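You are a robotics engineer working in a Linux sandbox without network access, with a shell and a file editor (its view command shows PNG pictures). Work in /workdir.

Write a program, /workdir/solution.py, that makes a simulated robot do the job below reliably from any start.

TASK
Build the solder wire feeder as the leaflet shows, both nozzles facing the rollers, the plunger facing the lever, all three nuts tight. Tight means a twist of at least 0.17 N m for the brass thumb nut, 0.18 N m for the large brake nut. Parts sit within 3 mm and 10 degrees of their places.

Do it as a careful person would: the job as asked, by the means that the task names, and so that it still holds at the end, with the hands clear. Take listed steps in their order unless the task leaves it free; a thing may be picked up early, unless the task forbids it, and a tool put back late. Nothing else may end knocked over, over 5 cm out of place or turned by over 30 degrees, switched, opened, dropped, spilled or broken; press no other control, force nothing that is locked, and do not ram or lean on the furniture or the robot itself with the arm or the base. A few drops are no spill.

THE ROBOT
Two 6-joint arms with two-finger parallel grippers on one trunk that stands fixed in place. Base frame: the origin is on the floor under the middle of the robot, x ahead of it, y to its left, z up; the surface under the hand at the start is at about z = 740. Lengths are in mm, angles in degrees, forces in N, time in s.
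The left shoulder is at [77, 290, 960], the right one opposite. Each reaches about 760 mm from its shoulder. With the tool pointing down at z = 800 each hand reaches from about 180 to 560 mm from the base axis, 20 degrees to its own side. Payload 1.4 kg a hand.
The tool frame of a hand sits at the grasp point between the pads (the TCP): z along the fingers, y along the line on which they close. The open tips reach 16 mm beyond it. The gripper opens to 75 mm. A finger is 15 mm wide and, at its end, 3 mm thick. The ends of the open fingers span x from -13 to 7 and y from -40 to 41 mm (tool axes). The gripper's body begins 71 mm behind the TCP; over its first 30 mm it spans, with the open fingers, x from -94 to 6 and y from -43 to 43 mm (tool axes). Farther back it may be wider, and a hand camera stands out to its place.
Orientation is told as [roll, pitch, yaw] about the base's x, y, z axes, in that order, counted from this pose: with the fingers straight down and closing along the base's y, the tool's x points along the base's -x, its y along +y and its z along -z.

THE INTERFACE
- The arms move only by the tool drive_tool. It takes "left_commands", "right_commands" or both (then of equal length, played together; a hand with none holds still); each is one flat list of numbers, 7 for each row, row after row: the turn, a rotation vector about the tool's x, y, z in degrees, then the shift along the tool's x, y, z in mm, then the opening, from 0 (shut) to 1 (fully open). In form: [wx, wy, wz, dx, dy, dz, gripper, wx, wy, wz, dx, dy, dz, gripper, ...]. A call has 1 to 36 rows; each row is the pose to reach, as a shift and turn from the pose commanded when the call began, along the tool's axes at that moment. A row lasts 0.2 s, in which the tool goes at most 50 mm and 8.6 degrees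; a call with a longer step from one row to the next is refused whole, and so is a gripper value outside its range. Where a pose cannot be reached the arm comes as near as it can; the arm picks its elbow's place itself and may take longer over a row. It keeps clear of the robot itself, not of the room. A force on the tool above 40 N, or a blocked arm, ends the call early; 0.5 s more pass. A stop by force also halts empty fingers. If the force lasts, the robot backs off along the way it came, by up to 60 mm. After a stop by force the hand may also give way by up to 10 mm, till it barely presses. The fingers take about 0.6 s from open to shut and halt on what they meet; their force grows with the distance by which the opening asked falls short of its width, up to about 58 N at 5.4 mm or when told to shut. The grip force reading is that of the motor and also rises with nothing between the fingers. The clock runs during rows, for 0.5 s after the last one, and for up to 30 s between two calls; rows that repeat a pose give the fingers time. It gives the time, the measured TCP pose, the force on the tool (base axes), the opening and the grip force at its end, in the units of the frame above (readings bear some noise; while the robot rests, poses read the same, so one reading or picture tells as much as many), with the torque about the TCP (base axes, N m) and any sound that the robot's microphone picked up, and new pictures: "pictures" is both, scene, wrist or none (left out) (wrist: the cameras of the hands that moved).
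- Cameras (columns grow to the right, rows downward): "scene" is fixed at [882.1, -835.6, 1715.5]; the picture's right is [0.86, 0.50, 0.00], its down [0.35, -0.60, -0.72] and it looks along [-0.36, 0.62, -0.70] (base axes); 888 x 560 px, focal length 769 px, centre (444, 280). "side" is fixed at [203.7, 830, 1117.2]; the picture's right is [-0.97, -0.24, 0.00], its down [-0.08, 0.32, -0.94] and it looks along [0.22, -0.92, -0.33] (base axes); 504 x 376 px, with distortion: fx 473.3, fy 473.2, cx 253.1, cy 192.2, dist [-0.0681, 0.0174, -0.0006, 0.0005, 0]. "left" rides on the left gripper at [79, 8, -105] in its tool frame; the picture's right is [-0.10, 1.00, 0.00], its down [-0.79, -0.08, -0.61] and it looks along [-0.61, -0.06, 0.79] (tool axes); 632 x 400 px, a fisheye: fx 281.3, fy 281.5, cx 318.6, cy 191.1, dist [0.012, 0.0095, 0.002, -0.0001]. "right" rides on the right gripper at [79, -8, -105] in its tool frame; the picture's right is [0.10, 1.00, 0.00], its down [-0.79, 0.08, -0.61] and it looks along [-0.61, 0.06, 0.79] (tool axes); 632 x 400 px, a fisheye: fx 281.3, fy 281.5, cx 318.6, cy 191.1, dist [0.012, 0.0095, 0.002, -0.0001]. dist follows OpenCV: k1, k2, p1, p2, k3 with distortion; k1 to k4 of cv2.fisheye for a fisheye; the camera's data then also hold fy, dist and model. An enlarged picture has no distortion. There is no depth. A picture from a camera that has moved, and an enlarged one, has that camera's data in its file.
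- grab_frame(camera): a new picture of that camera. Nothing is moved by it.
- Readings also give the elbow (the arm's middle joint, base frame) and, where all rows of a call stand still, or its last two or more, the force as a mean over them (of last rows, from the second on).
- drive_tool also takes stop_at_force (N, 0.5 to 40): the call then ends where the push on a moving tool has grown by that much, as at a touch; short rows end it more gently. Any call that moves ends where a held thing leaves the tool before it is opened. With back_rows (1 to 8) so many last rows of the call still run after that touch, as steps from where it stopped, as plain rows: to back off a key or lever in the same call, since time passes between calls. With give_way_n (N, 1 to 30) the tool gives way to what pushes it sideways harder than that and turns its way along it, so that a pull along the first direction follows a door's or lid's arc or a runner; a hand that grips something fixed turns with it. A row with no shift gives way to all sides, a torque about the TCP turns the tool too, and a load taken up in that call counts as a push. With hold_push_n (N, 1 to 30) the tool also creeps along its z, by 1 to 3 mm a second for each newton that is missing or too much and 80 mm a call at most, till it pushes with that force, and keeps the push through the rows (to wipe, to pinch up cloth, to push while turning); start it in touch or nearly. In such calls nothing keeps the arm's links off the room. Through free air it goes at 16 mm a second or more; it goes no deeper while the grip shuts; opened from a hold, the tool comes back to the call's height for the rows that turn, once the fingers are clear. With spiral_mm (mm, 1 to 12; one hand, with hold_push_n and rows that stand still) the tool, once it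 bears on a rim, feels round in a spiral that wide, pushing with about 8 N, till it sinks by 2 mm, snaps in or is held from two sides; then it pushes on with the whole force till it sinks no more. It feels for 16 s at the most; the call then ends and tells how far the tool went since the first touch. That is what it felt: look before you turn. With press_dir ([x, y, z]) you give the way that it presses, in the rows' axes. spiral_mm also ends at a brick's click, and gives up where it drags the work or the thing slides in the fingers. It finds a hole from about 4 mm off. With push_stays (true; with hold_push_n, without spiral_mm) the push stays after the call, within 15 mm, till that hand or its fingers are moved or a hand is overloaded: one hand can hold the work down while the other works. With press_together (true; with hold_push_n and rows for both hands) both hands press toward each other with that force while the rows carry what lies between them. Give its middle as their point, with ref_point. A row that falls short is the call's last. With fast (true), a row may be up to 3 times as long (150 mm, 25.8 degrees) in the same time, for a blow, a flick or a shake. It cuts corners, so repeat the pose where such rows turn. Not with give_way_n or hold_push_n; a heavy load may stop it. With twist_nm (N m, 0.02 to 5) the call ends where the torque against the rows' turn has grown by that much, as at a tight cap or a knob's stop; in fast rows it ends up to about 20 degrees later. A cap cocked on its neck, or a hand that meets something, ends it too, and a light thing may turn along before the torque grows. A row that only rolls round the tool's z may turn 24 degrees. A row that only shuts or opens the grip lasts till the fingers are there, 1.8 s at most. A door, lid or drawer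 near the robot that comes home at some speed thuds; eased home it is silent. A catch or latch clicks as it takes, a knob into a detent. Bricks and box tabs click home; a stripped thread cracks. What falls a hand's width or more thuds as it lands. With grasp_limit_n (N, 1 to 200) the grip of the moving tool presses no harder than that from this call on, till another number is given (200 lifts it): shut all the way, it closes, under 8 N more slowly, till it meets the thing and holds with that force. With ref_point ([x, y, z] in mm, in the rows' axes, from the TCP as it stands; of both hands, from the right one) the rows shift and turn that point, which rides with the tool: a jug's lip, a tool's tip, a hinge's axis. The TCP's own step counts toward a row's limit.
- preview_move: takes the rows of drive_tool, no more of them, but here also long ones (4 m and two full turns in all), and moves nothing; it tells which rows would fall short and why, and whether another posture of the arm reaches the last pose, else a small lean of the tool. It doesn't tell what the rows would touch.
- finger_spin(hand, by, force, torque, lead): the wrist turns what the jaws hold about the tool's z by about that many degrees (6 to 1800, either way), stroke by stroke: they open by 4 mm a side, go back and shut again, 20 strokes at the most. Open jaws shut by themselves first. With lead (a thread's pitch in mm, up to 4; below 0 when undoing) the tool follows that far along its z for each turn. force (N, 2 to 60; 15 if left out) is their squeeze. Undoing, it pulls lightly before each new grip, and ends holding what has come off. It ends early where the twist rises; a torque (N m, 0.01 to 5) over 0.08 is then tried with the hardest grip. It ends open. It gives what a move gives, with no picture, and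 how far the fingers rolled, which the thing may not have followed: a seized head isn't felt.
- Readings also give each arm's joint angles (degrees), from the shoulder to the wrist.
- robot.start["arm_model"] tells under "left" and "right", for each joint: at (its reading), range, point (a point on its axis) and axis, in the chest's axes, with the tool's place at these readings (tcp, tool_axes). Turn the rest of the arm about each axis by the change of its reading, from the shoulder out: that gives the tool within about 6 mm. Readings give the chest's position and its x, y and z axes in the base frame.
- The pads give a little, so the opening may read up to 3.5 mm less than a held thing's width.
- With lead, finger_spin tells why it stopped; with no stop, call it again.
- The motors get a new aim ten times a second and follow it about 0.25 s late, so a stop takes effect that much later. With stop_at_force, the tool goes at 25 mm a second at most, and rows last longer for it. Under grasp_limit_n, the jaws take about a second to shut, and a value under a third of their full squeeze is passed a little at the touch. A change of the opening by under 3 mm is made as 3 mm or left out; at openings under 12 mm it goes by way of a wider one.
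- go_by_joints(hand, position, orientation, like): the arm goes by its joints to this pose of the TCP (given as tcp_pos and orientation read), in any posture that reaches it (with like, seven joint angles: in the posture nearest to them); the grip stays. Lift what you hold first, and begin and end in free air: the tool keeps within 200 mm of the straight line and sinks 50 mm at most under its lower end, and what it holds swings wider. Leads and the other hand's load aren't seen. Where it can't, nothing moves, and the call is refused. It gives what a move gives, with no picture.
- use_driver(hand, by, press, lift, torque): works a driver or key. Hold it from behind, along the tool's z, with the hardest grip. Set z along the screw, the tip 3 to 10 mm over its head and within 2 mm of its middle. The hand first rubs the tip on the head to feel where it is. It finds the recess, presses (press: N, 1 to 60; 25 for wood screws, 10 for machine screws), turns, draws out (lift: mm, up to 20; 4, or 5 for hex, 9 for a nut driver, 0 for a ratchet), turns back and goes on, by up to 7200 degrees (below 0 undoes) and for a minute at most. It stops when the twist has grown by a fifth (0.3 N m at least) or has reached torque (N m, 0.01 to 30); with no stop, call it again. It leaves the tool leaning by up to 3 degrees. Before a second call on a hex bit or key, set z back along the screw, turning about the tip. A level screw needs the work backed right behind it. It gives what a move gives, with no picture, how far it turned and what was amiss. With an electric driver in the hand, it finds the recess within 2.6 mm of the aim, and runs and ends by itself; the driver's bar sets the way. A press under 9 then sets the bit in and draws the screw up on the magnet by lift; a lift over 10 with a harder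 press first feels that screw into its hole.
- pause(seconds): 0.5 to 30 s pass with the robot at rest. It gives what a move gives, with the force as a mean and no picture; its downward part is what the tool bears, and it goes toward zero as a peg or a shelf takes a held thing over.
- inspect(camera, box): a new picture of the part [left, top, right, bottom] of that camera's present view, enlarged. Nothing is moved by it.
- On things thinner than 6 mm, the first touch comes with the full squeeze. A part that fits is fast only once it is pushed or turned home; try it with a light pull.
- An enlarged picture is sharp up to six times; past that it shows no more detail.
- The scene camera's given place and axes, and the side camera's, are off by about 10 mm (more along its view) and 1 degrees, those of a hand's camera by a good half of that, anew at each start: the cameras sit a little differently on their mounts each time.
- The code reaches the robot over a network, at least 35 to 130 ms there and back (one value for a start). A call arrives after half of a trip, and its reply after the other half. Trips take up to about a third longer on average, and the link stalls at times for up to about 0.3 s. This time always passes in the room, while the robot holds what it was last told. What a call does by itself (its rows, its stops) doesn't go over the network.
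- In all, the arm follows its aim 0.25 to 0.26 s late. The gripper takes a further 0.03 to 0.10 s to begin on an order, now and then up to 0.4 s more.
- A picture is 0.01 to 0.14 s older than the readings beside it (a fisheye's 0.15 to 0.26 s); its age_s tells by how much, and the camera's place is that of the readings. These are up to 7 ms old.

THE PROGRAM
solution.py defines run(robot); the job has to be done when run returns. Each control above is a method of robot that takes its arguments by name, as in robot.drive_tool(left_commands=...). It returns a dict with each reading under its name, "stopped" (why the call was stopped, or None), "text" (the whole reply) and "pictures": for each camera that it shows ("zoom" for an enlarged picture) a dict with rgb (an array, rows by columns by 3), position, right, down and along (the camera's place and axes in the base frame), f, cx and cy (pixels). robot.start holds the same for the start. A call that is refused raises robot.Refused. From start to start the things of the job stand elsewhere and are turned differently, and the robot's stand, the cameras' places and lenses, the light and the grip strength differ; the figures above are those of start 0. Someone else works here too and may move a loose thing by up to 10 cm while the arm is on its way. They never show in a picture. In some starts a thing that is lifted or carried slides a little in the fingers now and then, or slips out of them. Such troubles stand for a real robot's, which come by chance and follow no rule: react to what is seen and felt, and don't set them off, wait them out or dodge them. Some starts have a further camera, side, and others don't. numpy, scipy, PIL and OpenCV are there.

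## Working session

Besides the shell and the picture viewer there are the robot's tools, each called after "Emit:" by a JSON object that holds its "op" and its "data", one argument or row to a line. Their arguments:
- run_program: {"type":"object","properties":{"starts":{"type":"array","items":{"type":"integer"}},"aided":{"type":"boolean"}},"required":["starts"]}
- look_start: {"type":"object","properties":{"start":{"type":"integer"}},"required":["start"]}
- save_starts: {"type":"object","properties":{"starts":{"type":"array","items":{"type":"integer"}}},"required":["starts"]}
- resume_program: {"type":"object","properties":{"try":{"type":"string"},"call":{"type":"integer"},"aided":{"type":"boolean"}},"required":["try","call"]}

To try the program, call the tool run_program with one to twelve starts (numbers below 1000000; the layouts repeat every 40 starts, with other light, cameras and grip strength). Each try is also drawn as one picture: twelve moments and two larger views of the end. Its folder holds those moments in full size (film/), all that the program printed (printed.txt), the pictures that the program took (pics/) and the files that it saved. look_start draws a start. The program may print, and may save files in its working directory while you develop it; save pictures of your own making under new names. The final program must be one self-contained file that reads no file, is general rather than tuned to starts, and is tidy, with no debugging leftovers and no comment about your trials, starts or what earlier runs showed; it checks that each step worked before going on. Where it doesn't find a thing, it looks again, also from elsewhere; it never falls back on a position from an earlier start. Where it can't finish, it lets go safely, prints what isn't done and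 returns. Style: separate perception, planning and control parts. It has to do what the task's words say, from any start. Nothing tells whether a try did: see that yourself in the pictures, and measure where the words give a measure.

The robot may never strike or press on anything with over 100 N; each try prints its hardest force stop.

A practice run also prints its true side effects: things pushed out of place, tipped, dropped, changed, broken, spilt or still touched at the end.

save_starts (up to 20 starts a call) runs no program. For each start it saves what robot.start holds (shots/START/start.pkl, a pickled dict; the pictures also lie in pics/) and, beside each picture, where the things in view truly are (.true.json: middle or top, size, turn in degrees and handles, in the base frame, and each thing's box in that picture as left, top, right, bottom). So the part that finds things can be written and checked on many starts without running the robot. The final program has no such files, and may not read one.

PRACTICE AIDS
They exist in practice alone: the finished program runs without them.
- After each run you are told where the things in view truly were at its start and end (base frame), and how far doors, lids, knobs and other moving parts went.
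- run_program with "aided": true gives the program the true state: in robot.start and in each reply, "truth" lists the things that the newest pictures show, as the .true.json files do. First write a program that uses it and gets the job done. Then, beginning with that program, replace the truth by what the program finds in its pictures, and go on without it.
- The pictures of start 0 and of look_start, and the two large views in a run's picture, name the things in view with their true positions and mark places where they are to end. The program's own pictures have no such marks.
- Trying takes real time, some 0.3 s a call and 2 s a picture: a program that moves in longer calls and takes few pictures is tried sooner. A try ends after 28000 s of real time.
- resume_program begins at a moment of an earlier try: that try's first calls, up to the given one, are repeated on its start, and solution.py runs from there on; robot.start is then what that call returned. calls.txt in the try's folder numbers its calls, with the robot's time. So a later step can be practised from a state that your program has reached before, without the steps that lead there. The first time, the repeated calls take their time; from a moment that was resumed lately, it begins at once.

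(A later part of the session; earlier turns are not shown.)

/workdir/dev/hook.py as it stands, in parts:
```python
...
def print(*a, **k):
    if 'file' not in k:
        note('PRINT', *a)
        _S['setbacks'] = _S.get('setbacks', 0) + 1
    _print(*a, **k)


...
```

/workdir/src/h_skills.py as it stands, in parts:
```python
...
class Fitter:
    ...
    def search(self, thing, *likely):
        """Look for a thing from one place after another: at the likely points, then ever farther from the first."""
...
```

Emit:
{"op": "run_program", "data": {
  "starts": [41,42,43,44,46,47,48,49,50,51,52,53]
}}

```text
start 41: the program crashed; ended at 1076 s after 525 calls; force stops 0; side effects: none; picture: runs/023_start41/film.png
truly, at the start (base frame, mm): feeder housing middle [343.0, 85.0, 787.0], turned 169.0 degrees; drive roller middle [410.0, -190.0, 751.0], turned -60.0 degrees; pinch lever middle [528.0, -162.0, 756.0], turned -60.0 degrees; pinch roller middle [440.0, -242.0, 751.0], turned -60.0 degrees; spring block middle [584.0, -263.0, 754.0], turned -60.0 degrees; wire guide middle [468.0, -163.0, 755.0], turned 30.0 degrees; wire guide middle [502.0, -223.0, 755.0], turned 30.0 degrees; spacer sleeve middle [470.0, -294.0, 757.0], turned -60.0 degrees; spacer sleeve middle [493.0, -333.0, 757.0], turned -60.0 degrees; amber roller cover middle [595.0, 35.0, 754.0], turned -113.0 degrees; brake disc middle [499.0, 365.0, 748.0], turned -96.0 degrees; small solder spool middle [605.0, 423.0, 760.0], turned -96.0 degrees; pressure collar middle [491.0, 295.0, 749.0], turned -96.0 degrees; brass thumb nut middle [597.0, 340.0, 751.0], turned 84.0 degrees; brass thumb nut middle [590.0, 280.0, 751.0], turned 84.0 degrees; large brake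 nut middle [506.0, 435.0, 751.0], turned 84.0 degrees
truly, at the end (base frame, mm): feeder housing middle [343.0, 85.0, 787.0], turned 169.0 degrees; drive roller middle [307.0, 107.0, 789.0], turned -11.0 degrees; pinch lever middle [301.0, 78.0, 786.0], turned -11.0 degrees; pinch roller middle [300.0, 78.0, 789.0], turned 8.0 degrees; spring block middle [335.0, 54.0, 784.0], turned 169.0 degrees; wire guide middle [333.0, 87.0, 785.0], turned 169.0 degrees; wire guide middle [276.0, 98.0, 785.0], turned -11.0 degrees; spacer sleeve middle [236.0, 88.0, 787.0], turned 10.0 degrees; spacer sleeve middle [370.0, 98.0, 787.0], turned 2.0 degrees; amber roller cover middle [603.0, 37.0, 754.0], turned -112.0 degrees; brake disc middle [499.0, 365.0, 748.0], turned -96.0 degrees; small solder spool middle [605.0, 423.0, 760.0], turned -96.0 degrees; pressure collar middle [491.0, 295.0, 749.0], turned -96.0 degrees; brass thumb nut middle [597.0, 340.0, 751.0], turned 84.0 degrees; brass thumb nut middle [590.0, 280.0, 751.0], turned 84.0 degrees; large brake nut middle [506.0, 435.0, 751.0], turned 84.0 degrees
the housing is not where it was; trying again
the housing is not where it was; trying again
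the housing is not where it was; trying again
the housing is not where it was; trying again
the housing is not where it was; trying again
the housing is not where it was; trying again
the housing is not where it was; trying again
the housing is not where it was; trying again
the housing is not where it was; trying again
the housing is not where it was; trying again
Traceback (most recent call last):
  File "solution.py", line 1761, in run
    (experiment if 'experiment' in globals() else _run)(_Robot(robot))
    ~~~~~~~~~~~~~~~~~~~~~~~~~~~~~~~~~~~~~~~~~~~~~~~~~~~^^^^^^^^^^^^^^^
  File "solution.py", line 1631, in run
    fitter.fit(step)
    ~~~~~~~~~~^^^^^^
  File "solution.py", line 1745, in _fit_step
    return _fit(self, step)
  File "solution.py", line 1624, in fit
    raise Failure(f"the {thing.kind.name} could not be fitted")
<run_path>.Failure: the cover could not be fitted

start 42: the program ran to its end; ended at 1188 s after 749 calls; force stops 0; side effects: none; picture: runs/023_start42/film.png
truly, at the start (base frame, mm): feeder housing middle [506.0, -28.0, 787.0], turned 67.0 degrees; drive roller middle [424.0, -256.0, 751.0], turned -107.0 degrees; pinch lever middle [525.0, -323.0, 756.0], turned -107.0 degrees; pinch roller middle [407.0, -313.0, 751.0], turned -107.0 degrees; spring block middle [488.0, -433.0, 754.0], turned -107.0 degrees; wire guide middle [483.0, -279.0, 755.0], turned -17.0 degrees; wire guide middle [462.0, -346.0, 755.0], turned -17.0 degrees; spacer sleeve middle [389.0, -370.0, 757.0], turned -107.0 degrees; spacer sleeve middle [376.0, -413.0, 757.0], turned -107.0 degrees; amber roller cover middle [671.0, -69.0, 754.0], turned -85.0 degrees; brake disc middle [517.0, 322.0, 748.0], turned -92.0 degrees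; small solder spool middle [620.0, 386.0, 760.0], turned -92.0 degrees; pressure collar middle [514.0, 252.0, 749.0], turned -92.0 degrees; brass thumb nut middle [616.0, 303.0, 751.0], turned 88.0 degrees; brass thumb nut middle [614.0, 243.0, 751.0], turned 88.0 degrees; large brake nut middle [520.0, 392.0, 751.0], turned 88.0 degrees
truly, at the end (base frame, mm): feeder housing middle [507.0, -28.0, 787.0], turned 67.0 degrees; drive roller middle [535.0, 3.0, 789.0], turned -113.0 degrees; pinch lever middle [509.0, 14.0, 786.0], turned -113.0 degrees; pinch roller middle [509.0, 14.0, 789.0], turned -110.0 degrees; spring block middle [478.0, -14.0, 784.0], turned 67.0 degrees; wire guide middle [511.0, -18.0, 785.0], turned 67.0 degrees; wire guide middle [534.0, 35.0, 785.0], turned -113.0 degrees; spacer sleeve middle [532.0, 76.0, 787.0], turned -79.0 degrees; spacer sleeve middle [513.0, -57.0, 787.0], turned -62.0 degrees; amber roller cover middle [522.0, 10.0, 803.0], turned -113.0 degrees; brake disc middle [454.0, -102.0, 778.0], turned -135.0 degrees; small solder spool middle [454.0, -102.0, 799.0], turned -145.0 degrees; pressure collar middle [453.0, -101.0, 820.0], turned -126.0 degrees; brass thumb nut middle [514.0, -57.0, 813.0], turned 14.0 degrees; brass thumb nut middle [532.0, 76.0, 813.0], turned 44.0 degrees; large brake nut middle [454.0, -101.0, 832.0], turned 3.0 degrees
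the cover is not where it was; trying again

start 43: the program ran to its end; ended at 1199 s after 716 calls; force stops 0; side effects: none; picture: runs/023_start43/film.png
truly, at the start (base frame, mm): feeder housing middle [451.0, 15.0, 787.0], turned 109.0 degrees; drive roller middle [381.0, -234.0, 751.0], turned -77.0 degrees; pinch lever middle [501.0, -242.0, 756.0], turned -77.0 degrees; pinch roller middle [394.0, -293.0, 751.0], turned -77.0 degrees; spring block middle [525.0, -355.0, 754.0], turned -77.0 degrees; wire guide middle [443.0, -225.0, 755.0], turned 13.0 degrees; wire guide middle [459.0, -293.0, 755.0], turned 13.0 degrees; spacer sleeve middle [408.0, -351.0, 757.0], turned -77.0 degrees; spacer sleeve middle [418.0, -395.0, 757.0], turned -77.0 degrees; amber roller cover middle [625.0, -51.0, 754.0], turned -92.0 degrees; brake disc middle [505.0, 397.0, 748.0], turned -115.0 degrees; small solder spool middle [624.0, 416.0, 760.0], turned -115.0 degrees; pressure collar middle [475.0, 333.0, 749.0], turned -115.0 degrees; brass thumb nut middle [589.0, 341.0, 751.0], turned 65.0 degrees; brass thumb nut middle [563.0, 286.0, 751.0], turned 65.0 degrees; large brake nut middle [535.0, 460.0, 751.0], turned 65.0 degrees
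truly, at the end (base frame, mm): feeder housing middle [451.0, 15.0, 787.0], turned 109.0 degrees; drive roller middle [452.0, 57.0, 789.0], turned -71.0 degrees; pinch lever middle [424.0, 48.0, 786.0], turned -72.0 degrees; pinch roller middle [424.0, 48.0, 789.0], turned -49.0 degrees; spring block middle [420.0, 6.0, 784.0], turned 109.0 degrees; wire guide middle [447.0, 25.0, 785.0], turned 109.0 degrees; wire guide middle [429.0, 80.0, 785.0], turned -72.0 degrees; spacer sleeve middle [400.0, 109.0, 787.0], turned -11.0 degrees; spacer sleeve middle [475.0, -3.0, 787.0], turned -19.0 degrees; amber roller cover middle [437.0, 54.0, 803.0], turned -71.0 degrees; brake disc middle [461.0, -76.0, 778.0], turned -176.0 degrees; small solder spool middle [461.0, -76.0, 799.0], turned -177.0 degrees; pressure collar middle [460.0, -75.0, 820.0], turned -168.0 degrees; brass thumb nut middle [400.0, 109.0, 813.0], turned 0.0 degrees; brass thumb nut middle [476.0, -2.0, 813.0], turned 5.0 degrees; large brake nut middle [460.0, -75.0, 832.0], turned -21.0 degrees
the spacer sleeve is not where it was; trying again

start 44: the program crashed; ended at 668 s after 466 calls; force stops 0; side effects: none; picture: runs/023_start44/film.png
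truly, at the start (base frame, mm): feeder housing middle [430.0, 104.0, 787.0], turned -85.0 degrees; drive roller middle [459.0, -162.0, 751.0], turned -105.0 degrees; pinch lever middle [561.0, -227.0, 756.0], turned -105.0 degrees; pinch roller middle [443.0, -220.0, 751.0], turned -105.0 degrees; spring block middle [528.0, -337.0, 754.0], turned -105.0 degrees; wire guide middle [518.0, -184.0, 755.0], turned -15.0 degrees; wire guide middle [500.0, -251.0, 755.0], turned -15.0 degrees; spacer sleeve middle [427.0, -278.0, 757.0], turned -105.0 degrees; spacer sleeve middle [415.0, -321.0, 757.0], turned -105.0 degrees; amber roller cover middle [543.0, 98.0, 754.0], turned -87.0 degrees; brake disc middle [332.0, 398.0, 748.0], turned -82.0 degrees; small solder spool middle [421.0, 480.0, 760.0], turned -82.0 degrees; pressure collar middle [341.0, 329.0, 749.0], turned -82.0 degrees; brass thumb nut middle [433.0, 397.0, 751.0], turned 98.0 degrees; brass thumb nut middle [441.0, 338.0, 751.0], turned 98.0 degrees; large brake nut middle [322.0, 468.0, 751.0], turned 98.0 degrees
truly, at the end (base frame, mm): feeder housing middle [430.0, 104.0, 787.0], turned -85.0 degrees; drive roller middle [419.0, 62.0, 789.0], turned -85.0 degrees; pinch lever middle [448.0, 65.0, 786.0], turned -85.0 degrees; pinch roller middle [448.0, 65.0, 789.0], turned -100.0 degrees; spring block middle [463.0, 105.0, 784.0], turned -85.0 degrees; wire guide middle [436.0, 35.0, 785.0], turned 96.0 degrees; wire guide middle [431.0, 93.0, 785.0], turned -85.0 degrees; spacer sleeve middle [410.0, 126.0, 787.0], turned -68.0 degrees; spacer sleeve middle [457.0, 0.0, 787.0], turned -60.0 degrees; amber roller cover middle [582.0, 100.0, 750.0], turned -87.0 degrees; brake disc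 middle [332.0, 398.0, 748.0], turned -82.0 degrees; small solder spool middle [421.0, 480.0, 760.0], turned -82.0 degrees; pressure collar middle [341.0, 329.0, 749.0], turned -82.0 degrees; brass thumb nut middle [433.0, 397.0, 751.0], turned 98.0 degrees; brass thumb nut middle [441.0, 338.0, 751.0], turned 98.0 degrees; large brake nut middle [322.0, 468.0, 751.0], turned 98.0 degrees
the cover did not come up in the fingers; trying again
the cover is not where it was; trying again
Traceback (most recent call last):
  File "solution.py", line 1761, in run
    (experiment if 'experiment' in globals() else _run)(_Robot(robot))
    ~~~~~~~~~~~~~~~~~~~~~~~~~~~~~~~~~~~~~~~~~~~~~~~~~~~^^^^^^^^^^^^^^^
  File "solution.py", line 1631, in run
    fitter.fit(step)
    ~~~~~~~~~~^^^^^^
  File "solution.py", line 1745, in _fit_step
    return _fit(self, step)
  File "solution.py", line 1601, in fit
    self.search(wanted, world.pose(wanted)[:2, 3])
    ~~~~~~~~~~~^^^^^^^^^^^^^^^^^^^^^^^^^^^^^^^^^^^
  File "solution.py", line 1351, in search
    raise Failure(f"the {thing.kind.name} is nowhere to be seen")
<run_path>.Failure: the cover is nowhere to be seen

start 46: the program ran to its end; ended at 1284 s after 855 calls; force stops 0; side effects: none; picture: runs/023_start46/film.png
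truly, at the start (base frame, mm): feeder housing middle [338.0, 5.0, 787.0], turned 17.0 degrees; drive roller middle [490.0, -255.0, 751.0], turned -91.0 degrees; pinch lever middle [605.0, -292.0, 756.0], turned -91.0 degrees; pinch roller middle [488.0, -315.0, 751.0], turned -91.0 degrees; spring block middle [600.0, -407.0, 754.0], turned -91.0 degrees; wire guide middle [552.0, -261.0, 755.0], turned -1.0 degrees; wire guide middle [551.0, -331.0, 755.0], turned -1.0 degrees; spacer sleeve middle [487.0, -375.0, 757.0], turned -91.0 degrees; spacer sleeve middle [486.0, -420.0, 757.0], turned -91.0 degrees; amber roller cover middle [594.0, -102.0, 754.0], turned -109.0 degrees; brake disc middle [454.0, 244.0, 748.0], turned -79.0 degrees; small solder spool middle [539.0, 330.0, 760.0], turned -79.0 degrees; pressure collar middle [467.0, 175.0, 749.0], turned -79.0 degrees; brass thumb nut middle [555.0, 248.0, 751.0], turned 101.0 degrees; brass thumb nut middle [566.0, 190.0, 751.0], turned 101.0 degrees; large brake nut middle [440.0, 313.0, 751.0], turned 101.0 degrees
truly, at the end (base frame, mm): feeder housing middle [337.0, 6.0, 787.0], turned 17.0 degrees; drive roller middle [379.0, 4.0, 789.0], turned -73.0 degrees; pinch lever middle [370.0, 32.0, 786.0], turned 17.0 degrees; pinch roller middle [370.0, 32.0, 789.0], turned -4.0 degrees; spring block middle [329.0, 37.0, 784.0], turned 17.0 degrees; wire guide middle [347.0, 9.0, 785.0], turned 17.0 degrees; wire guide middle [402.0, 26.0, 785.0], turned -163.0 degrees; spacer sleeve middle [432.0, 54.0, 787.0], turned -35.0 degrees; spacer sleeve middle [319.0, -19.0, 787.0], turned -26.0 degrees; amber roller cover middle [376.0, 18.0, 803.0], turned -163.0 degrees; brake disc middle [247.0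, -2.0, 778.0], turned -132.0 degrees; small solder spool middle [247.0, -2.0, 799.0], turned -138.0 degrees; pressure collar middle [246.0, -1.0, 820.0], turned -121.0 degrees; brass thumb nut middle [432.0, 55.0, 813.0], turned 48.0 degrees; brass thumb nut middle [319.0, -19.0, 813.0], turned 30.0 degrees; large brake nut middle [247.0, -1.0, 832.0], turned 3.0 degrees
the brake nut does not go onto its place; trying again

start 47: the program crashed; ended at 1007 s after 693 calls; force stops 0; side effects: none; picture: runs/023_start47/film.png
truly, at the start (base frame, mm): feeder housing middle [494.0, 27.0, 787.0], turned 24.0 degrees; drive roller middle [487.0, -216.0, 751.0], turned -53.0 degrees; pinch lever middle [601.0, -174.0, 756.0], turned -53.0 degrees; pinch roller middle [523.0, -263.0, 751.0], turned -53.0 degrees; spring block middle [668.0, -267.0, 754.0], turned -53.0 degrees; wire guide middle [541.0, -182.0, 755.0], turned 37.0 degrees; wire guide middle [583.0, -238.0, 755.0], turned 37.0 degrees; spacer sleeve middle [559.0, -311.0, 757.0], turned -53.0 degrees; spacer sleeve middle [586.0, -347.0, 757.0], turned -53.0 degrees; amber roller cover middle [689.0, 94.0, 754.0], turned -100.0 degrees; brake disc middle [474.0, 341.0, 748.0], turned -64.0 degrees; small solder spool middle [533.0, 446.0, 760.0], turned -64.0 degrees; pressure collar middle [504.0, 278.0, 749.0], turned -64.0 degrees; brass thumb nut middle [570.0, 372.0, 751.0], turned 116.0 degrees; brass thumb nut middle [596.0, 318.0, 751.0], turned 116.0 degrees; large brake nut middle [443.0, 404.0, 751.0], turned 116.0 degrees
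truly, at the end (base frame, mm): feeder housing middle [494.0, 27.0, 787.0], turned 24.0 degrees; drive roller middle [537.0, 30.0, 789.0], turned -66.0 degrees; pinch lever middle [525.0, 56.0, 786.0], turned 24.0 degrees; pinch roller middle [525.0, 57.0, 789.0], turned -5.0 degrees; spring block middle [483.0, 58.0, 784.0], turned 24.0 degrees; wire guide middle [504.0, 32.0, 785.0], turned 24.0 degrees; wire guide middle [558.0, 55.0, 785.0], turned -156.0 degrees; spacer sleeve middle [560.0, -312.0, 757.0], turned -44.0 degrees; spacer sleeve middle [480.0, 1.0, 787.0], turned -8.0 degrees; amber roller cover middle [689.0, 94.0, 754.0], turned -100.0 degrees; brake disc middle [474.0, 341.0, 748.0], turned -64.0 degrees; small solder spool middle [533.0, 446.0, 760.0], turned -64.0 degrees; pressure collar middle [504.0, 278.0, 749.0], turned -64.0 degrees; brass thumb nut middle [570.0, 372.0, 751.0], turned 116.0 degrees; brass thumb nut middle [596.0, 318.0, 751.0], turned 116.0 degrees; large brake nut middle [443.0, 404.0, 751.0], turned 116.0 degrees
the pinch roller is not where it was; trying again
the spacer sleeve is not in the fingers as it was; trying again
the spacer sleeve is not in the fingers as it was; trying again
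the spacer sleeve is not in the fingers as it was; trying again
the spacer sleeve is not in the fingers as it was; trying again
the spacer sleeve is not in the fingers as it was; trying again
the spacer sleeve is not in the fingers as it was; trying again
the spacer sleeve is not in the fingers as it was; trying again
the spacer sleeve is not in the fingers as it was; trying again
the spacer sleeve is not in the fingers as it was; trying again
the spacer sleeve is not in the fingers as it was; trying again
Traceback (most recent call last):
  File "solution.py", line 1761, in run
    (experiment if 'experiment' in globals() else _run)(_Robot(robot))
    ~~~~~~~~~~~~~~~~~~~~~~~~~~~~~~~~~~~~~~~~~~~~~~~~~~~^^^^^^^^^^^^^^^
  File "solution.py", line 1631, in run
    fitter.fit(step)
    ~~~~~~~~~~^^^^^^
  File "solution.py", line 1745, in _fit_step
    return _fit(self, step)
  File "solution.py", line 1624, in fit
    raise Failure(f"the {thing.kind.name} could not be fitted")
<run_path>.Failure: the spacer sleeve could not be fitted

start 48: the program crashed; ended at 586 s after 373 calls; force stops 0; side effects: none; picture: runs/023_start48/film.png
truly, at the start (base frame, mm): feeder housing middle [410.0, -8.0, 787.0], turned -30.0 degrees; drive roller middle [530.0, -212.0, 751.0], turned -74.0 degrees; pinch lever middle [651.0, -214.0, 756.0], turned -74.0 degrees; pinch roller middle [546.0, -270.0, 751.0], turned -74.0 degrees; spring block middle [680.0, -325.0, 754.0], turned -74.0 degrees; wire guide middle [592.0, -199.0, 755.0], turned 16.0 degrees; wire guide middle [611.0, -267.0, 755.0], turned 16.0 degrees; spacer sleeve middle [562.0, -327.0, 757.0], turned -74.0 degrees; spacer sleeve middle [575.0, -371.0, 757.0], turned -74.0 degrees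; amber roller cover middle [660.0, -4.0, 754.0], turned -102.0 degrees; brake disc middle [434.0, 362.0, 748.0], turned -124.0 degrees; small solder spool middle [555.0, 362.0, 760.0], turned -124.0 degrees; pressure collar middle [395.0, 304.0, 749.0], turned -124.0 degrees; brass thumb nut middle [509.0, 294.0, 751.0], turned 56.0 degrees; brass thumb nut middle [476.0, 244.0, 751.0], turned 56.0 degrees; large brake nut middle [473.0, 420.0, 751.0], turned 56.0 degrees
truly, at the end (base frame, mm): feeder housing middle [410.0, -8.0, 787.0], turned -30.0 degrees; drive roller middle [437.0, -40.0, 789.0], turned -30.0 degrees; pinch lever middle [452.0, -15.0, 786.0], turned -31.0 degrees; pinch roller middle [452.0, -15.0, 789.0], turned -35.0 degrees; spring block middle [428.0, 19.0, 784.0], turned -30.0 degrees; wire guide middle [469.0, -42.0, 785.0], turned 150.0 degrees; wire guide middle [419.0, -14.0, 785.0], turned -30.0 degrees; spacer sleeve middle [635.0, -348.0, 752.0], turned -105.0 degrees; spacer sleeve middle [380.0, -11.0, 787.0], turned -23.0 degrees; amber roller cover middle [660.0, -4.0, 754.0], turned -102.0 degrees; brake disc middle [434.0, 362.0, 748.0], turned -124.0 degrees; small solder spool middle [555.0, 362.0, 760.0], turned -124.0 degrees; pressure collar middle [395.0, 304.0, 749.0], turned -124.0 degrees; brass thumb nut middle [509.0, 294.0, 751.0], turned 56.0 degrees; brass thumb nut middle [476.0, 244.0, 751.0], turned 56.0 degrees; large brake nut middle [473.0, 420.0, 751.0], turned 56.0 degrees
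the spacer sleeve is not where it was; trying again
Traceback (most recent call last):
  File "solution.py", line 1761, in run
    (experiment if 'experiment' in globals() else _run)(_Robot(robot))
    ~~~~~~~~~~~~~~~~~~~~~~~~~~~~~~~~~~~~~~~~~~~~~~~~~~~^^^^^^^^^^^^^^^
  File "solution.py", line 1631, in run
    fitter.fit(step)
    ~~~~~~~~~~^^^^^^
  File "solution.py", line 1745, in _fit_step
    return _fit(self, step)
  File "solution.py", line 1601, in fit
    self.search(wanted, world.pose(wanted)[:2, 3])
    ~~~~~~~~~~~^^^^^^^^^^^^^^^^^^^^^^^^^^^^^^^^^^^
  File "solution.py", line 1351, in search
    raise Failure(f"the {thing.kind.name} is nowhere to be seen")
<run_path>.Failure: the spacer sleeve is nowhere to be seen

start 49: the program ran to its end; ended at 1049 s after 670 calls; force stops 0; side effects: none; picture: runs/023_start49/film.png
truly, at the start (base frame, mm): feeder housing middle [320.0, -23.0, 787.0], turned -44.0 degrees; drive roller middle [501.0, -241.0, 751.0], turned -104.0 degrees; pinch lever middle [605.0, -303.0, 756.0], turned -104.0 degrees; pinch roller middle [486.0, -299.0, 751.0], turned -104.0 degrees; spring block middle [575.0, -414.0, 754.0], turned -104.0 degrees; wire guide middle [561.0, -261.0, 755.0], turned -14.0 degrees; wire guide middle [544.0, -329.0, 755.0], turned -14.0 degrees; spacer sleeve middle [472.0, -358.0, 757.0], turned -104.0 degrees; spacer sleeve middle [462.0, -401.0, 757.0], turned -104.0 degrees; amber roller cover middle [556.0, -98.0, 754.0], turned -90.0 degrees; brake disc middle [486.0, 274.0, 748.0], turned -67.0 degrees; small solder spool middle [551.0, 376.0, 760.0], turned -67.0 degrees; pressure collar middle [513.0, 210.0, 749.0], turned -67.0 degrees; brass thumb nut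 middle [583.0, 300.0, 751.0], turned 113.0 degrees; brass thumb nut middle [607.0, 245.0, 751.0], turned 113.0 degrees; large brake nut middle [458.0, 339.0, 751.0], turned 113.0 degrees
truly, at the end (base frame, mm): feeder housing middle [320.0, -22.0, 787.0], turned -44.0 degrees; drive roller middle [339.0, -60.0, 789.0], turned -44.0 degrees; pinch lever middle [359.0, -39.0, 786.0], turned -45.0 degrees; pinch roller middle [360.0, -39.0, 789.0], turned -56.0 degrees; spring block middle [344.0, 0.0, 784.0], turned -44.0 degrees; wire guide middle [329.0, -30.0, 785.0], turned -44.0 degrees; wire guide middle [370.0, -70.0, 785.0], turned 136.0 degrees; spacer sleeve middle [409.0, -83.0, 787.0], turned -56.0 degrees; spacer sleeve middle [291.0, -18.0, 787.0], turned -36.0 degrees; amber roller cover middle [350.0, -51.0, 803.0], turned 136.0 degrees; brake disc middle [271.0, 54.0, 778.0], turned -119.0 degrees; small solder spool middle [272.0, 54.0, 799.0], turned -132.0 degrees; pressure collar middle [271.0, 54.0, 820.0], turned -108.0 degrees; brass thumb nut middle [291.0, -18.0, 813.0], turned 12.0 degrees; brass thumb nut middle [409.0, -83.0, 813.0], turned 40.0 degrees; large brake nut middle [271.0, 54.0, 832.0], turned 23.0 degrees

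start 50: the program crashed; ended at 851 s after 433 calls; force stops 0; side effects: none; picture: runs/023_start50/film.png
truly, at the start (base frame, mm): feeder housing middle [296.0, 114.0, 787.0], turned -174.0 degrees; drive roller middle [337.0, -45.0, 751.0], turned -105.0 degrees; pinch lever middle [440.0, -109.0, 756.0], turned -105.0 degrees; pinch roller middle [321.0, -103.0, 751.0], turned -105.0 degrees; spring block middle [408.0, -220.0, 754.0], turned -105.0 degrees; wire guide middle [397.0, -66.0, 755.0], turned -15.0 degrees; wire guide middle [378.0, -134.0, 755.0], turned -15.0 degrees; spacer sleeve middle [306.0, -161.0, 757.0], turned -105.0 degrees; spacer sleeve middle [294.0, -205.0, 757.0], turned -105.0 degrees; amber roller cover middle [568.0, 89.0, 754.0], turned -99.0 degrees; brake disc middle [372.0, 375.0, 748.0], turned -102.0 degrees; small solder spool middle [484.0, 420.0, 760.0], turned -102.0 degrees; pressure collar middle [357.0, 306.0, 749.0], turned -102.0 degrees; brass thumb nut middle [466.0, 339.0, 751.0], turned 78.0 degrees; brass thumb nut middle [453.0, 280.0, 751.0], turned 78.0 degrees; large brake nut middle [387.0, 443.0, 751.0], turned 78.0 degrees
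truly, at the end (base frame, mm): feeder housing middle [296.0, 114.0, 787.0], turned -174.0 degrees; drive roller middle [254.0, 124.0, 789.0], turned -84.0 degrees; pinch lever middle [257.0, 95.0, 786.0], turned 6.0 degrees; pinch roller middle [257.0, 95.0, 789.0], turned -108.0 degrees; spring block middle [297.0, 81.0, 784.0], turned -175.0 degrees; wire guide middle [396.0, -70.0, 755.0], turned -16.0 degrees; wire guide middle [285.0, 113.0, 785.0], turned -174.0 degrees; spacer sleeve middle [306.0, -161.0, 757.0], turned -105.0 degrees; spacer sleeve middle [294.0, -205.0, 757.0], turned -105.0 degrees; amber roller cover middle [568.0, 89.0, 754.0], turned -99.0 degrees; brake disc middle [372.0, 375.0, 748.0], turned -102.0 degrees; small solder spool middle [484.0, 420.0, 760.0], turned -102.0 degrees; pressure collar middle [357.0, 306.0, 749.0], turned -102.0 degrees; brass thumb nut middle [466.0, 339.0, 751.0], turned 78.0 degrees; brass thumb nut middle [453.0, 280.0, 751.0], turned 78.0 degrees; large brake nut middle [387.0, 443.0, 751.0], turned 78.0 degrees
the housing is not where it was; trying again
the housing is not where it was; trying again
the housing is not where it was; trying again
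the housing is not where it was; trying again
the housing is not where it was; trying again
the housing is not where it was; trying again
the housing is not where it was; trying again
the housing is not where it was; trying again
the housing is not where it was; trying again
the housing is not where it was; trying again
Traceback (most recent call last):
  File "solution.py", line 1761, in run
    (experiment if 'experiment' in globals() else _run)(_Robot(robot))
    ~~~~~~~~~~~~~~~~~~~~~~~~~~~~~~~~~~~~~~~~~~~~~~~~~~~^^^^^^^^^^^^^^^
  File "solution.py", line 1631, in run
    fitter.fit(step)
    ~~~~~~~~~~^^^^^^
  File "solution.py", line 1745, in _fit_step
    return _fit(self, step)
  File "solution.py", line 1624, in fit
    raise Failure(f"the {thing.kind.name} could not be fitted")
<run_path>.Failure: the wire guide could not be fitted

start 51: the program ran to its end; ended at 1243 s after 881 calls; force stops 0; side effects: none; picture: runs/023_start51/film.png
truly, at the start (base frame, mm): feeder housing middle [381.0, 26.0, 787.0], turned -38.0 degrees; drive roller middle [463.0, -210.0, 751.0], turned -109.0 degrees; pinch lever middle [561.0, -281.0, 756.0], turned -109.0 degrees; pinch roller middle [443.0, -267.0, 751.0], turned -109.0 degrees; spring block middle [521.0, -389.0, 754.0], turned -109.0 degrees; wire guide middle [521.0, -235.0, 755.0], turned -19.0 degrees; wire guide middle [498.0, -301.0, 755.0], turned -19.0 degrees; spacer sleeve middle [424.0, -323.0, 757.0], turned -109.0 degrees; spacer sleeve middle [409.0, -366.0, 757.0], turned -109.0 degrees; amber roller cover middle [593.0, 141.0, 754.0], turned -122.0 degrees; brake disc middle [432.0, 371.0, 748.0], turned -86.0 degrees; small solder spool middle [527.0, 446.0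, 760.0], turned -86.0 degrees; pressure collar middle [437.0, 301.0, 749.0], turned -86.0 degrees; brass thumb nut middle [532.0, 363.0, 751.0], turned 94.0 degrees; brass thumb nut middle [537.0, 303.0, 751.0], turned 94.0 degrees; large brake nut middle [427.0, 441.0, 751.0], turned 94.0 degrees
truly, at the end (base frame, mm): feeder housing middle [381.0, 26.0, 787.0], turned -38.0 degrees; drive roller middle [404.0, -11.0, 789.0], turned -38.0 degrees; pinch lever middle [421.0, 12.0, 786.0], turned -38.0 degrees; pinch roller middle [422.0, 12.0, 789.0], turned -67.0 degrees; spring block middle [403.0, 50.0, 784.0], turned -39.0 degrees; wire guide middle [390.0, 19.0, 785.0], turned -38.0 degrees; wire guide middle [435.0, -17.0, 785.0], turned 142.0 degrees; spacer sleeve middle [352.0, 27.0, 787.0], turned -69.0 degrees; spacer sleeve middle [475.0, -27.0, 787.0], turned -67.0 degrees; amber roller cover middle [414.0, 0.0, 803.0], turned 141.0 degrees; brake disc middle [324.0, 96.0, 778.0], turned -124.0 degrees; small solder spool middle [325.0, 96.0, 799.0], turned -135.0 degrees; pressure collar middle [324.0, 96.0, 820.0], turned -115.0 degrees; brass thumb nut middle [475.0, -26.0, 813.0], turned 16.0 degrees; brass thumb nut middle [351.0, 26.0, 813.0], turned 15.0 degrees; large brake nut middle [325.0, 96.0, 832.0], turned 21.0 degrees
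the spring block is not where it was; trying again
the brass nut does not go onto its place; trying again

start 52: the program ran to its end; ended at 1162 s after 746 calls; force stops 0; side effects: none; picture: runs/023_start52/film.png
truly, at the start (base frame, mm): feeder housing middle [373.0, -50.0, 787.0], turned 177.0 degrees; drive roller middle [372.0, -246.0, 751.0], turned -109.0 degrees; pinch lever middle [470.0, -316.0, 756.0], turned -109.0 degrees; pinch roller middle [352.0, -303.0, 751.0], turned -109.0 degrees; spring block middle [430.0, -424.0, 754.0], turned -109.0 degrees; wire guide middle [430.0, -271.0, 755.0], turned -19.0 degrees; wire guide middle [407.0, -337.0, 755.0], turned -19.0 degrees; spacer sleeve middle [333.0, -359.0, 757.0], turned -109.0 degrees; spacer sleeve middle [318.0, -402.0, 757.0], turned -109.0 degrees; amber roller cover middle [556.0, 74.0, 754.0], turned -84.0 degrees; brake disc middle [315.0, 212.0, 748.0], turned -88.0 degrees; small solder spool middle [413.0, 283.0, 760.0], turned -88.0 degrees; pressure collar middle [317.0, 142.0, 749.0], turned -88.0 degrees; brass thumb nut middle [416.0, 200.0, 751.0], turned 92.0 degrees; brass thumb nut middle [418.0, 140.0, 751.0], turned 92.0 degrees; large brake nut middle [313.0, 282.0, 751.0], turned 92.0 degrees
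truly, at the end (base frame, mm): feeder housing middle [372.0, -50.0, 787.0], turned 177.0 degrees; drive roller middle [333.0, -34.0, 789.0], turned -93.0 degrees; pinch lever middle [332.0, -62.0, 786.0], turned -3.0 degrees; pinch roller middle [332.0, -62.0, 789.0], turned -33.0 degrees; spring block middle [369.0, -82.0, 784.0], turned 177.0 degrees; wire guide middle [361.0, -50.0, 785.0], turned 177.0 degrees; wire guide middle [304.0, -47.0, 785.0], turned -3.0 degrees; spacer sleeve middle [266.0, -63.0, 787.0], turned -52.0 degrees; spacer sleeve middle [397.0, -34.0, 787.0], turned -43.0 degrees; amber roller cover middle [332.0, -49.0, 803.0], turned -3.0 degrees; brake disc middle [458.0, -75.0, 778.0], turned -113.0 degrees; small solder spool middle [460.0, -75.0, 799.0], turned -133.0 degrees; pressure collar middle [459.0, -75.0, 820.0], turned -122.0 degrees; brass thumb nut middle [265.0, -63.0, 813.0], turned 10.0 degrees; brass thumb nut middle [397.0, -34.0, 813.0], turned 48.0 degrees; large brake nut middle [459.0, -75.0, 832.0], turned 28.0 degrees

start 53: the program crashed; ended at 1361 s after 1041 calls; force stops 0; side effects: wf knob is still touched; picture: runs/023_start53/film.png
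truly, at the start (base frame, mm): feeder housing middle [334.0, -68.0, 787.0], turned 26.0 degrees; drive roller middle [360.0, -281.0, 751.0], turned -104.0 degrees; pinch lever middle [464.0, -344.0, 756.0], turned -104.0 degrees; pinch roller middle [345.0, -339.0, 751.0], turned -104.0 degrees; spring block middle [433.0, -455.0, 754.0], turned -104.0 degrees; wire guide middle [420.0, -302.0, 755.0], turned -14.0 degrees; wire guide middle [402.0, -369.0, 755.0], turned -14.0 degrees; spacer sleeve middle [330.0, -397.0, 757.0], turned -104.0 degrees; spacer sleeve middle [319.0, -441.0, 757.0], turned -104.0 degrees; amber roller cover middle [581.0, -175.0, 754.0], turned -98.0 degrees; brake disc middle [304.0, 211.0, 748.0], turned -65.0 degrees; small solder spool middle [365.0, 315.0, 760.0], turned -65.0 degrees; pressure collar middle [334.0, 148.0, 749.0], turned -65.0 degrees; brass thumb nut middle [401.0, 240.0, 751.0], turned 115.0 degrees; brass thumb nut middle [426.0, 186.0, 751.0], turned 115.0 degrees; large brake nut middle [274.0, 274.0, 751.0], turned 115.0 degrees
truly, at the end (base frame, mm): feeder housing middle [330.0, -68.0, 787.0], turned 27.0 degrees; drive roller middle [373.0, -62.0, 789.0], turned -63.0 degrees; pinch lever middle [360.0, -37.0, 786.0], turned 28.0 degrees; pinch roller middle [360.0, -37.0, 789.0], turned 4.0 degrees; spring block middle [317.0, -39.0, 784.0], turned 27.0 degrees; wire guide middle [340.0, -63.0, 785.0], turned 27.0 degrees; wire guide middle [391.0, -36.0, 785.0], turned -152.0 degrees; spacer sleeve middle [417.0, -3.0, 787.0], turned -45.0 degrees; spacer sleeve middle [317.0, -96.0, 787.0], turned -35.0 degrees; amber roller cover middle [368.0, -49.0, 803.0], turned -153.0 degrees; brake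 disc middle [243.0, -91.0, 778.0], turned -108.0 degrees; small solder spool middle [243.0, -91.0, 799.0], turned -136.0 degrees; pressure collar middle [243.0, -91.0, 820.0], turned -115.0 degrees; brass thumb nut middle [416.0, -3.0, 813.0], turned 53.0 degrees; brass thumb nut middle [317.0, -95.0, 813.0], turned 45.0 degrees; large brake nut middle [243.0, -91.0, 840.0], turned 72.0 degrees
the brake nut does not go onto its place; trying again
the brake nut does not go onto its place; trying again
Traceback (most recent call last):
  File "solution.py", line 1761, in run
    (experiment if 'experiment' in globals() else _run)(_Robot(robot))
    ~~~~~~~~~~~~~~~~~~~~~~~~~~~~~~~~~~~~~~~~~~~~~~~~~~~^^^^^^^^^^^^^^^
  File "solution.py", line 1631, in run
    fitter.fit(step)
    ~~~~~~~~~~^^^^^^
  File "solution.py", line 1745, in _fit_step
    return _fit(self, step)
  File "solution.py", line 1617, in fit
    self.insert(leg, thing, step)
    ~~~~~~~~~~~^^^^^^^^^^^^^^^^^^
  File "solution.py", line 1511, in insert
    arm.glide(shift(z=step.entry + 3) @ seat @ inv(arm.grasp), pace=4)
    ~~~~~~~~~^^^^^^^^^^^^^^^^^^^^^^^^^^^^^^^^^^^^^^^^^^^^^^^^^^^^^^^^^
  File "solution.py", line 1276, in glide
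    return self.follow(self.joints_for(np.array(tools)), **options)
           ~~~~~~~~~~~^^^^^^^^^^^^^^^^^^^^^^^^^^^^^^^^^^^^^^^^^^^^^
  File "solution.py", line 1240, in follow
    reply = self._drive(line[1:] + [aims[-1]] * rest * (first + 32 >= len(aims)), **options)
  File "solution.py", line 1265, in _drive
    reply = self.robot.drive_tool(**{f"{self.name}_commands": rows.ravel().tolist()}, **stops)
  File "solution.py", line 1662, in call
    raise RuntimeError('dev abort')
RuntimeError: dev abort
```

```bash
cd /workdir; cat > dev/stat.py <<'PY'
import sys,glob,re,collections
import numpy as np
run=sys.argv[1]
D=collections.defaultdict(list)
for f in sorted(glob.glob(f'runs/{run}_start*/log.txt')):
    for l in open(f):
        m=re.search(r'\] (INSERTED|CONTACT|BOTTOM|STARTED) ([a-z ]+?) ([-\d. ]+)$',l)
        if m: D[m[1],m[2]].append([float(x) for x in m[3].split()])
for (a,b),v in sorted(D.items()):
    v=np.array(v)
    if a=='INSERTED': print(a,b,' '.join(str(int(x)) for x in v[:,0]))
    elif len(sys.argv)>2: print(a,b,len(v),'beside',np.percentile(v[:,-2],[0,50,100]).round(1),'above',np.percentile(v[:,-1],[0,10,50,90,100]).round(1))
PY
python3 dev/stat.py 023 1; for s in 42 43 46 49 51 52; do tail -1 runs/023_start$s/log.txt; done
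```

```text
BOTTOM brake disc 7 beside [0.2 0.7 0.9] above [-0.2 -0.1  0.1  0.2  0.2]
BOTTOM cover 7 beside [0.3 0.8 1.2] above [-0.2 -0.   0.4  1.   1.3]
BOTTOM drive roller 12 beside [0.1 0.3 0.6] above [-0.1 -0.1 -0.   0.1  0.4]
BOTTOM pinch lever 12 beside [0.2 0.4 0.6] above [-0.2 -0.1  0.   0.1  1.3]
BOTTOM pinch roller 12 beside [0.1 0.7 1.1] above [-0.2 -0.2 -0.1  0.   1.7]
BOTTOM pressure collar 7 beside [0.  0.4 0.8] above [-0.  -0.   0.1  1.2  1.4]
BOTTOM spacer sleeve 20 beside [0.1 0.6 0.8] above [-0.1 -0.   0.1  0.2  0.8]
BOTTOM spool 7 beside [0.4 0.8 1. ] above [-0.  -0.   0.   0.2  0.4]
BOTTOM spring block 12 beside [0.3 0.4 0.8] above [-0.8 -0.5 -0.3  0.1  0.1]
BOTTOM wire guide 23 beside [0.1 0.8 1.6] above [-0.9 -0.8 -0.3  0.3  0.5]
CONTACT brake disc 7 beside [0.2 0.7 1. ] above [-7.4 -7.2 -5.7 -4.7 -4.3]
CONTACT brake nut 70 beside [0.2 0.6 2.9] above [-1.9 -1.3 -0.8  0.2  0.8]
CONTACT brass nut 45 beside [0.  0.6 2.2] above [-3.3 -1.9 -0.9 -0.8  1.2]
CONTACT cover 7 beside [0.3 1.  1.4] above [-7.1 -7.  -5.8 -5.5 -5.4]
CONTACT drive roller 12 beside [0.1 0.4 0.6] above [-7.6 -6.8 -6.  -5.4 -5. ]
CONTACT pinch lever 14 beside [0.2 0.5 0.9] above [-7.5 -7.  -6.5 -3.4 -2.3]
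CONTACT pinch roller 12 beside [0.2 0.8 1.7] above [-7.7 -7.1 -5.9 -4.7 -3.6]
CONTACT pressure collar 7 beside [0.2 0.8 1.1] above [-7.8 -7.2 -6.2 -4.4 -4. ]
CONTACT spacer sleeve 48 beside [0.1 0.6 1.7] above [-10.1  -7.7  -5.   -0.9   0.1]
CONTACT spool 7 beside [0.5 0.9 1.6] above [-8.4 -7.7 -5.4 -4.4 -3.2]
CONTACT spring block 13 beside [0.1 0.4 3.2] above [-7.4 -6.5 -6.2 -4.6 -0.7]
CONTACT wire guide 24 beside [0.2 0.7 2.7] above [-8.5 -7.6 -6.4 -5.1 -0.8]
INSERTED brake disc 1 1 1 1 1 2 1
INSERTED brake nut 3 1 2 1 1 2
INSERTED brass nut 1 1 2 1 2 1 3 1 15 1 2 5 2 2
INSERTED cover 1 1 1 1 1 1 1
INSERTED drive roller 1 1 1 1 1 1 1 1 1 1 1 1
INSERTED pinch lever 1 1 1 1 1 3 1 1 1 1 1 1
INSERTED pinch roller 1 1 1 1 1 1 1 1 1 1 2 1
INSERTED pressure collar 2 1 1 1 1 1 2
INSERTED spacer sleeve 1 1 1 3 2 1 2 1 1 2 1 1 1 1 1 2 1 2 1 1
INSERTED spool 1 1 1 1 1 1 1
INSERTED spring block 1 2 2 1 1 1 2 1 2 1 1 1
INSERTED wire guide 1 1 1 1 1 1 1 1 1 1 1 1 2 1 1 1 1 1 1 1 1 1 1
STARTED brake nut 16 beside [0.6 1.6 2.1] above [-2.3 -1.5 -0.9  0.5  0.5]
STARTED brass nut 19 beside [0.1 0.6 1.3] above [-3.2 -2.3 -1.9 -0.9 -0.8]
[749 1188s 2474r] END
[716 1199s 2375r] END
[855 1284s 2786r] END
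[670 1049s 2216r] END
[881 1243s 2718r] END
[746 1162s 2409r] END
```

```bash
cd /workdir && awk '/step 14/{p=1} p' runs/023_start53/log.txt | grep -v "slide" | cut -c1-130 | sed -n 1,50p
```

```text
[600 934s 1818r] ===== step 14 brake nut checkpoint 600
[600 934s 1818r] leg left w34 tilt10 tip[0. 0. 6.] final=True cost2.00 to[251. -83. 825.] q[  7.  11. 149.   9.  89.  -1.]->[66. 3
[602 941s 1824r]     fit#259 sight BRAKE_NUT s=0.89 n=343
[603 943s 1825r]   TEXT drive_tool left hand out of reach, approached as far as the arm can: row 6 (row 6: the arm would meet the 
[603 943s 1825r] reached [ 2.64 -0.87  5.28  0.1   0.72 -0.01]
[604 943s 1827r]     fit#260 sight BRAKE_NUT s=0.91 n=327
[604 943s 1827r] seen [ 3.27 -1.11  5.96  0.1   0.72 -0.01]
[605 944s 1827r]   TEXT drive_tool left hand out of reach, approached as far as the arm can: row 1 (row 1: the arm would meet the 
[606 945s 1828r]   TEXT drive_tool left hand out of reach, approached as far as the arm can: row 1 (row 1: the arm would meet the 
[607 946s 1829r]   TEXT drive_tool left hand out of reach, approached as far as the arm can: row 1 (row 1: the arm would meet the 
[608 946s 1829r]   TEXT drive_tool left hand out of reach, approached as far as the arm can: row 1 (row 1: the arm would meet the 
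[610 949s 1831r] closed [ 3.36 -1.15  5.67  0.1   0.76 -0.01] 32.40 [-2.5 -0.3  1.5]
[612 951s 1835r]     fit#261 sight_held BRAKE_NUT s=0.87 n=275
[612 951s 1835r] grasp [-2.15  0.19 -5.15 -0.53  0.65 -0.  ]
[614 957s 1844r]     fit#262 sight BASE s=1.00 n=301
[615 957s 1846r]     fit#263 sight_held BRAKE_NUT s=0.86 n=271
[617 959s 1850r]     fit#264 sight BASE s=1.00 n=302
[618 959s 1852r]     fit#265 sight_held BRAKE_NUT s=0.84 n=264
[620 963s 1860r] plunge [-0.1   0.3  -1.94 -0.01  0.01 -0.  ] [-0.3 -2.2 12.3]
[621 963s 1862r]     fit#266 sight BASE s=1.00 n=308
[622 963s 1865r]     fit#267 sight_held BRAKE_NUT s=0.85 n=263
[622 963s 1865r] CONTACT brake nut 0.48 -0.75
[624 965s 1871r]     fit#268 sight BASE s=1.00 n=309
[625 965s 1874r]     fit#269 sight_held BRAKE_NUT s=0.86 n=265
[626 967s 1879r] plunge [-0.17 -0.1  -1.97 -0.05  0.29 -0.05] [ 1.4 -2.1  9.7]
[627 967s 1882r]     fit#270 sight BASE s=1.00 n=309
[628 967s 1884r]     fit#271 sight_held BRAKE_NUT s=0.85 n=264
[628 967s 1884r] CONTACT brake nut 0.15 -0.66
[630 969s 1891r]     fit#272 sight BASE s=1.00 n=307
[631 969s 1893r]     fit#273 sight_held BRAKE_NUT s=0.84 n=257
[632 971s 1898r] plunge [-0.92  0.07 -1.91 -0.02  0.27 -0.05] [0.3 0.4 6.5]
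[633 971s 1900r]     fit#274 sight BASE s=1.00 n=310
[634 971s 1903r]     fit#275 sight_held BRAKE_NUT s=0.86 n=263
[634 971s 1903r] CONTACT brake nut 0.49 -0.66
[636 973s 1909r]     fit#276 sight BASE s=1.00 n=308
[637 973s 1911r]     fit#277 sight_held BRAKE_NUT s=0.88 n=269
[638 975s 1916r] plunge [-0.64 -0.21 -2.19 -0.05  0.35 -0.1 ] [-1.   2.9  7.4]
[639 975s 1918r]     fit#278 sight BASE s=1.00 n=309
[640 975s 1920r]     fit#279 sight_held BRAKE_NUT s=0.87 n=267
[640 975s 1920r] CONTACT brake nut 0.18 -0.70
[642 977s 1926r]     fit#280 sight BASE s=1.00 n=306
[643 977s 1929r]     fit#281 sight_held BRAKE_NUT s=0.86 n=266
[644 980s 1934r] plunge [-0.38  0.16 -1.83  0.02  0.2  -0.1 ] [ 0.8 -0.9  7.5]
[645 980s 1936r]     fit#282 sight BASE s=1.00 n=309
[646 980s 1939r]     fit#283 sight_held BRAKE_NUT s=0.86 n=265
[646 980s 1939r] CONTACT brake nut 0.20 -0.64
[648 982s 1948r]     fit#284 sight BASE s=1.00 n=307
[649 982s 1950r]     fit#285 sight_held BRAKE_NUT s=0.84 n=259
[650 984s 1958r] plunge [-0.84  0.07 -2.13  0.    0.16  0.  ] [ 1.2 -2.2  7.9]
[651 984s 1961r]     fit#286 sight BASE s=1.00 n=310
```

```bash
cd /workdir && for k in "brake nut" "brass nut"; do for s in 42 43 46 49 51 52 53; do echo -n "$s: "; grep -E "(CONTACT|STARTED|INSERTED) $k" runs/023_start$s/log.txt | head -34 | sed -E "s/.*\] (.)[A-Z]* $k /\1/" | awk '{if(NF==1)printf "%s | ",$1; else if(NF==2) printf "(%.1f,%.1f)",substr($1,2),$2; else printf "S%d(%.1f,%.1f) ",substr($1,2),$2,$3}'; echo; done; done; grep -h TEXT runs/023_start*/log.txt | sed -E 's/^[^]]*\] *//; s/[0-9.-]+/N/g; s/(left|right)/S/g' | cut -c1-230 | sort | uniq -c | sort -rn | head
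```

```text
42: (0.9,-1.3)S45(2.1,-1.4) (1.2,-1.1)S45(1.9,-1.4) (0.5,-1.2)S40(1.6,-1.3) I3 | 
43: (0.2,-1.7)S45(0.7,-2.3) I1 | 
46: (0.4,-1.9)S110(1.9,0.5) (0.3,-1.1)S110(2.1,0.5) (0.6,-0.8)(0.3,-1.2)S110(1.8,0.5) (0.6,-1.0)(0.9,-0.8)(0.5,-1.2)S110(1.6,0.3) (0.6,-1.3)S110(1.5,0.4) (1.2,-0.5)(0.8,-1.7)S110(1.6,0.3) (1.1,-0.2)(0.6,-0.6)(0.6,-0.9)(0.4,-1.7)S105(0.6,-1.6) I2 | 
49: (0.5,-1.3)S110(0.8,-1.3) I1 | 
51: (0.6,-1.9)S115(0.8,-1.2) I1 | 
52: (0.6,-1.0)(0.6,-1.3)S30(0.8,-1.2) I2 | 
53: (0.5,-0.8)(0.1,-0.7)(0.5,-0.7)(0.2,-0.7)(0.2,-0.6)(0.9,-0.7)(0.3,-0.6)(0.3,-0.7)(0.8,-0.7)(2.7,0.1)(0.3,-0.9)(2.4,0.6)(2.8,-0.6)(0.7,-0.8)(0.8,-1.0)(2.4,0.4)(0.5,-0.8)(1.8,0.8)(0.2,-0.7)(0.4,-0.8)(0.2,-0.8)(0.6,-0.9)(0.4,-0.7)(2.3,0.8)(0.5,-0.8)(0.3,-1.1)S105(1.0,-0.6) (2.4,0.7)(2.9,0.6)(0.6,-0.7)(0.9,-0.5)(0.5,-0.8)(2.6,0.7)(0.5,-0.7)
42: (0.6,-1.8)S30(0.8,-2.0) I1 | (0.1,-2.3)S70(0.1,-2.2) I1 | 
43: (0.3,-1.8)S60(0.5,-2.1) I2 | (0.2,-2.2)S105(0.1,-2.7) I1 | 
46: (0.2,-1.7)S110(1.3,-1.2) I2 | (0.8,-3.3)S110(0.5,-2.0) I1 | 
49: (0.9,-0.9)(0.4,-0.9)(0.2,-1.0)S110(0.4,-2.1) I3 | (0.8,-1.5)S95(0.4,-3.2) I1 | 
51: (0.6,-0.9)(0.6,-0.8)(0.9,-0.9)(0.4,-0.9)(0.5,-0.8)(0.7,-0.9)(0.8,-0.8)(1.1,1.2)(1.0,-0.8)(0.8,-0.8)(0.6,-0.7)(0.7,-0.9)(0.7,-0.9)(0.6,-0.9)(0.8,-0.8)(0.6,-0.9)(0.7,-0.8)(0.8,-0.9)(0.9,-0.9)(0.8,-0.8)(0.9,-0.8)(0.9,-0.8)(0.7,-0.8)(0.5,-1.0)S110(0.6,-1.9) I15 | (1.2,-1.4)S50(0.3,-2.0) I1 | 
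52: (2.2,-1.6)(0.3,-1.9)S115(0.3,-1.9) I2 | (0.4,-1.8)S110(1.3,-0.8) (0.6,-1.7)S110(1.1,-0.9) (0.5,-1.7)S110(1.3,-0.8) (0.3,-1.8)S110(1.3,-0.9) (0.5,-1.9)S110(1.0,-1.1) I5 | 
53: (0.4,-1.6)S110(0.4,-2.1) I2 | (1.4,-1.3)S110(1.1,-0.9) (0.1,-2.5)S110(0.8,-1.3) I2 | 
     49 TEXT drive_tool stopped in row N (S hand): the force on the tool changed by as much as was asked; the commanded pose now lies on the row's line, as far along as the tool got
     20 TEXT drive_tool stopped in row N (S hand): the torque grew by the amount asked; the commanded pose is now the measured one
     12 TEXT drive_tool S hand out of reach, approached as far as the arm can: row N (row N: the arm would meet the robot's body; short by N mm and N degrees)
      2 TEXT drive_tool S hand out of reach, approached as far as the arm can: row N (row N: the arm can't take that pose from this posture; short by N mm and N degrees)
      1 TEXT drive_tool stopped in row N (S hand): the held thing S the tool; the commanded pose is now the measured one
```

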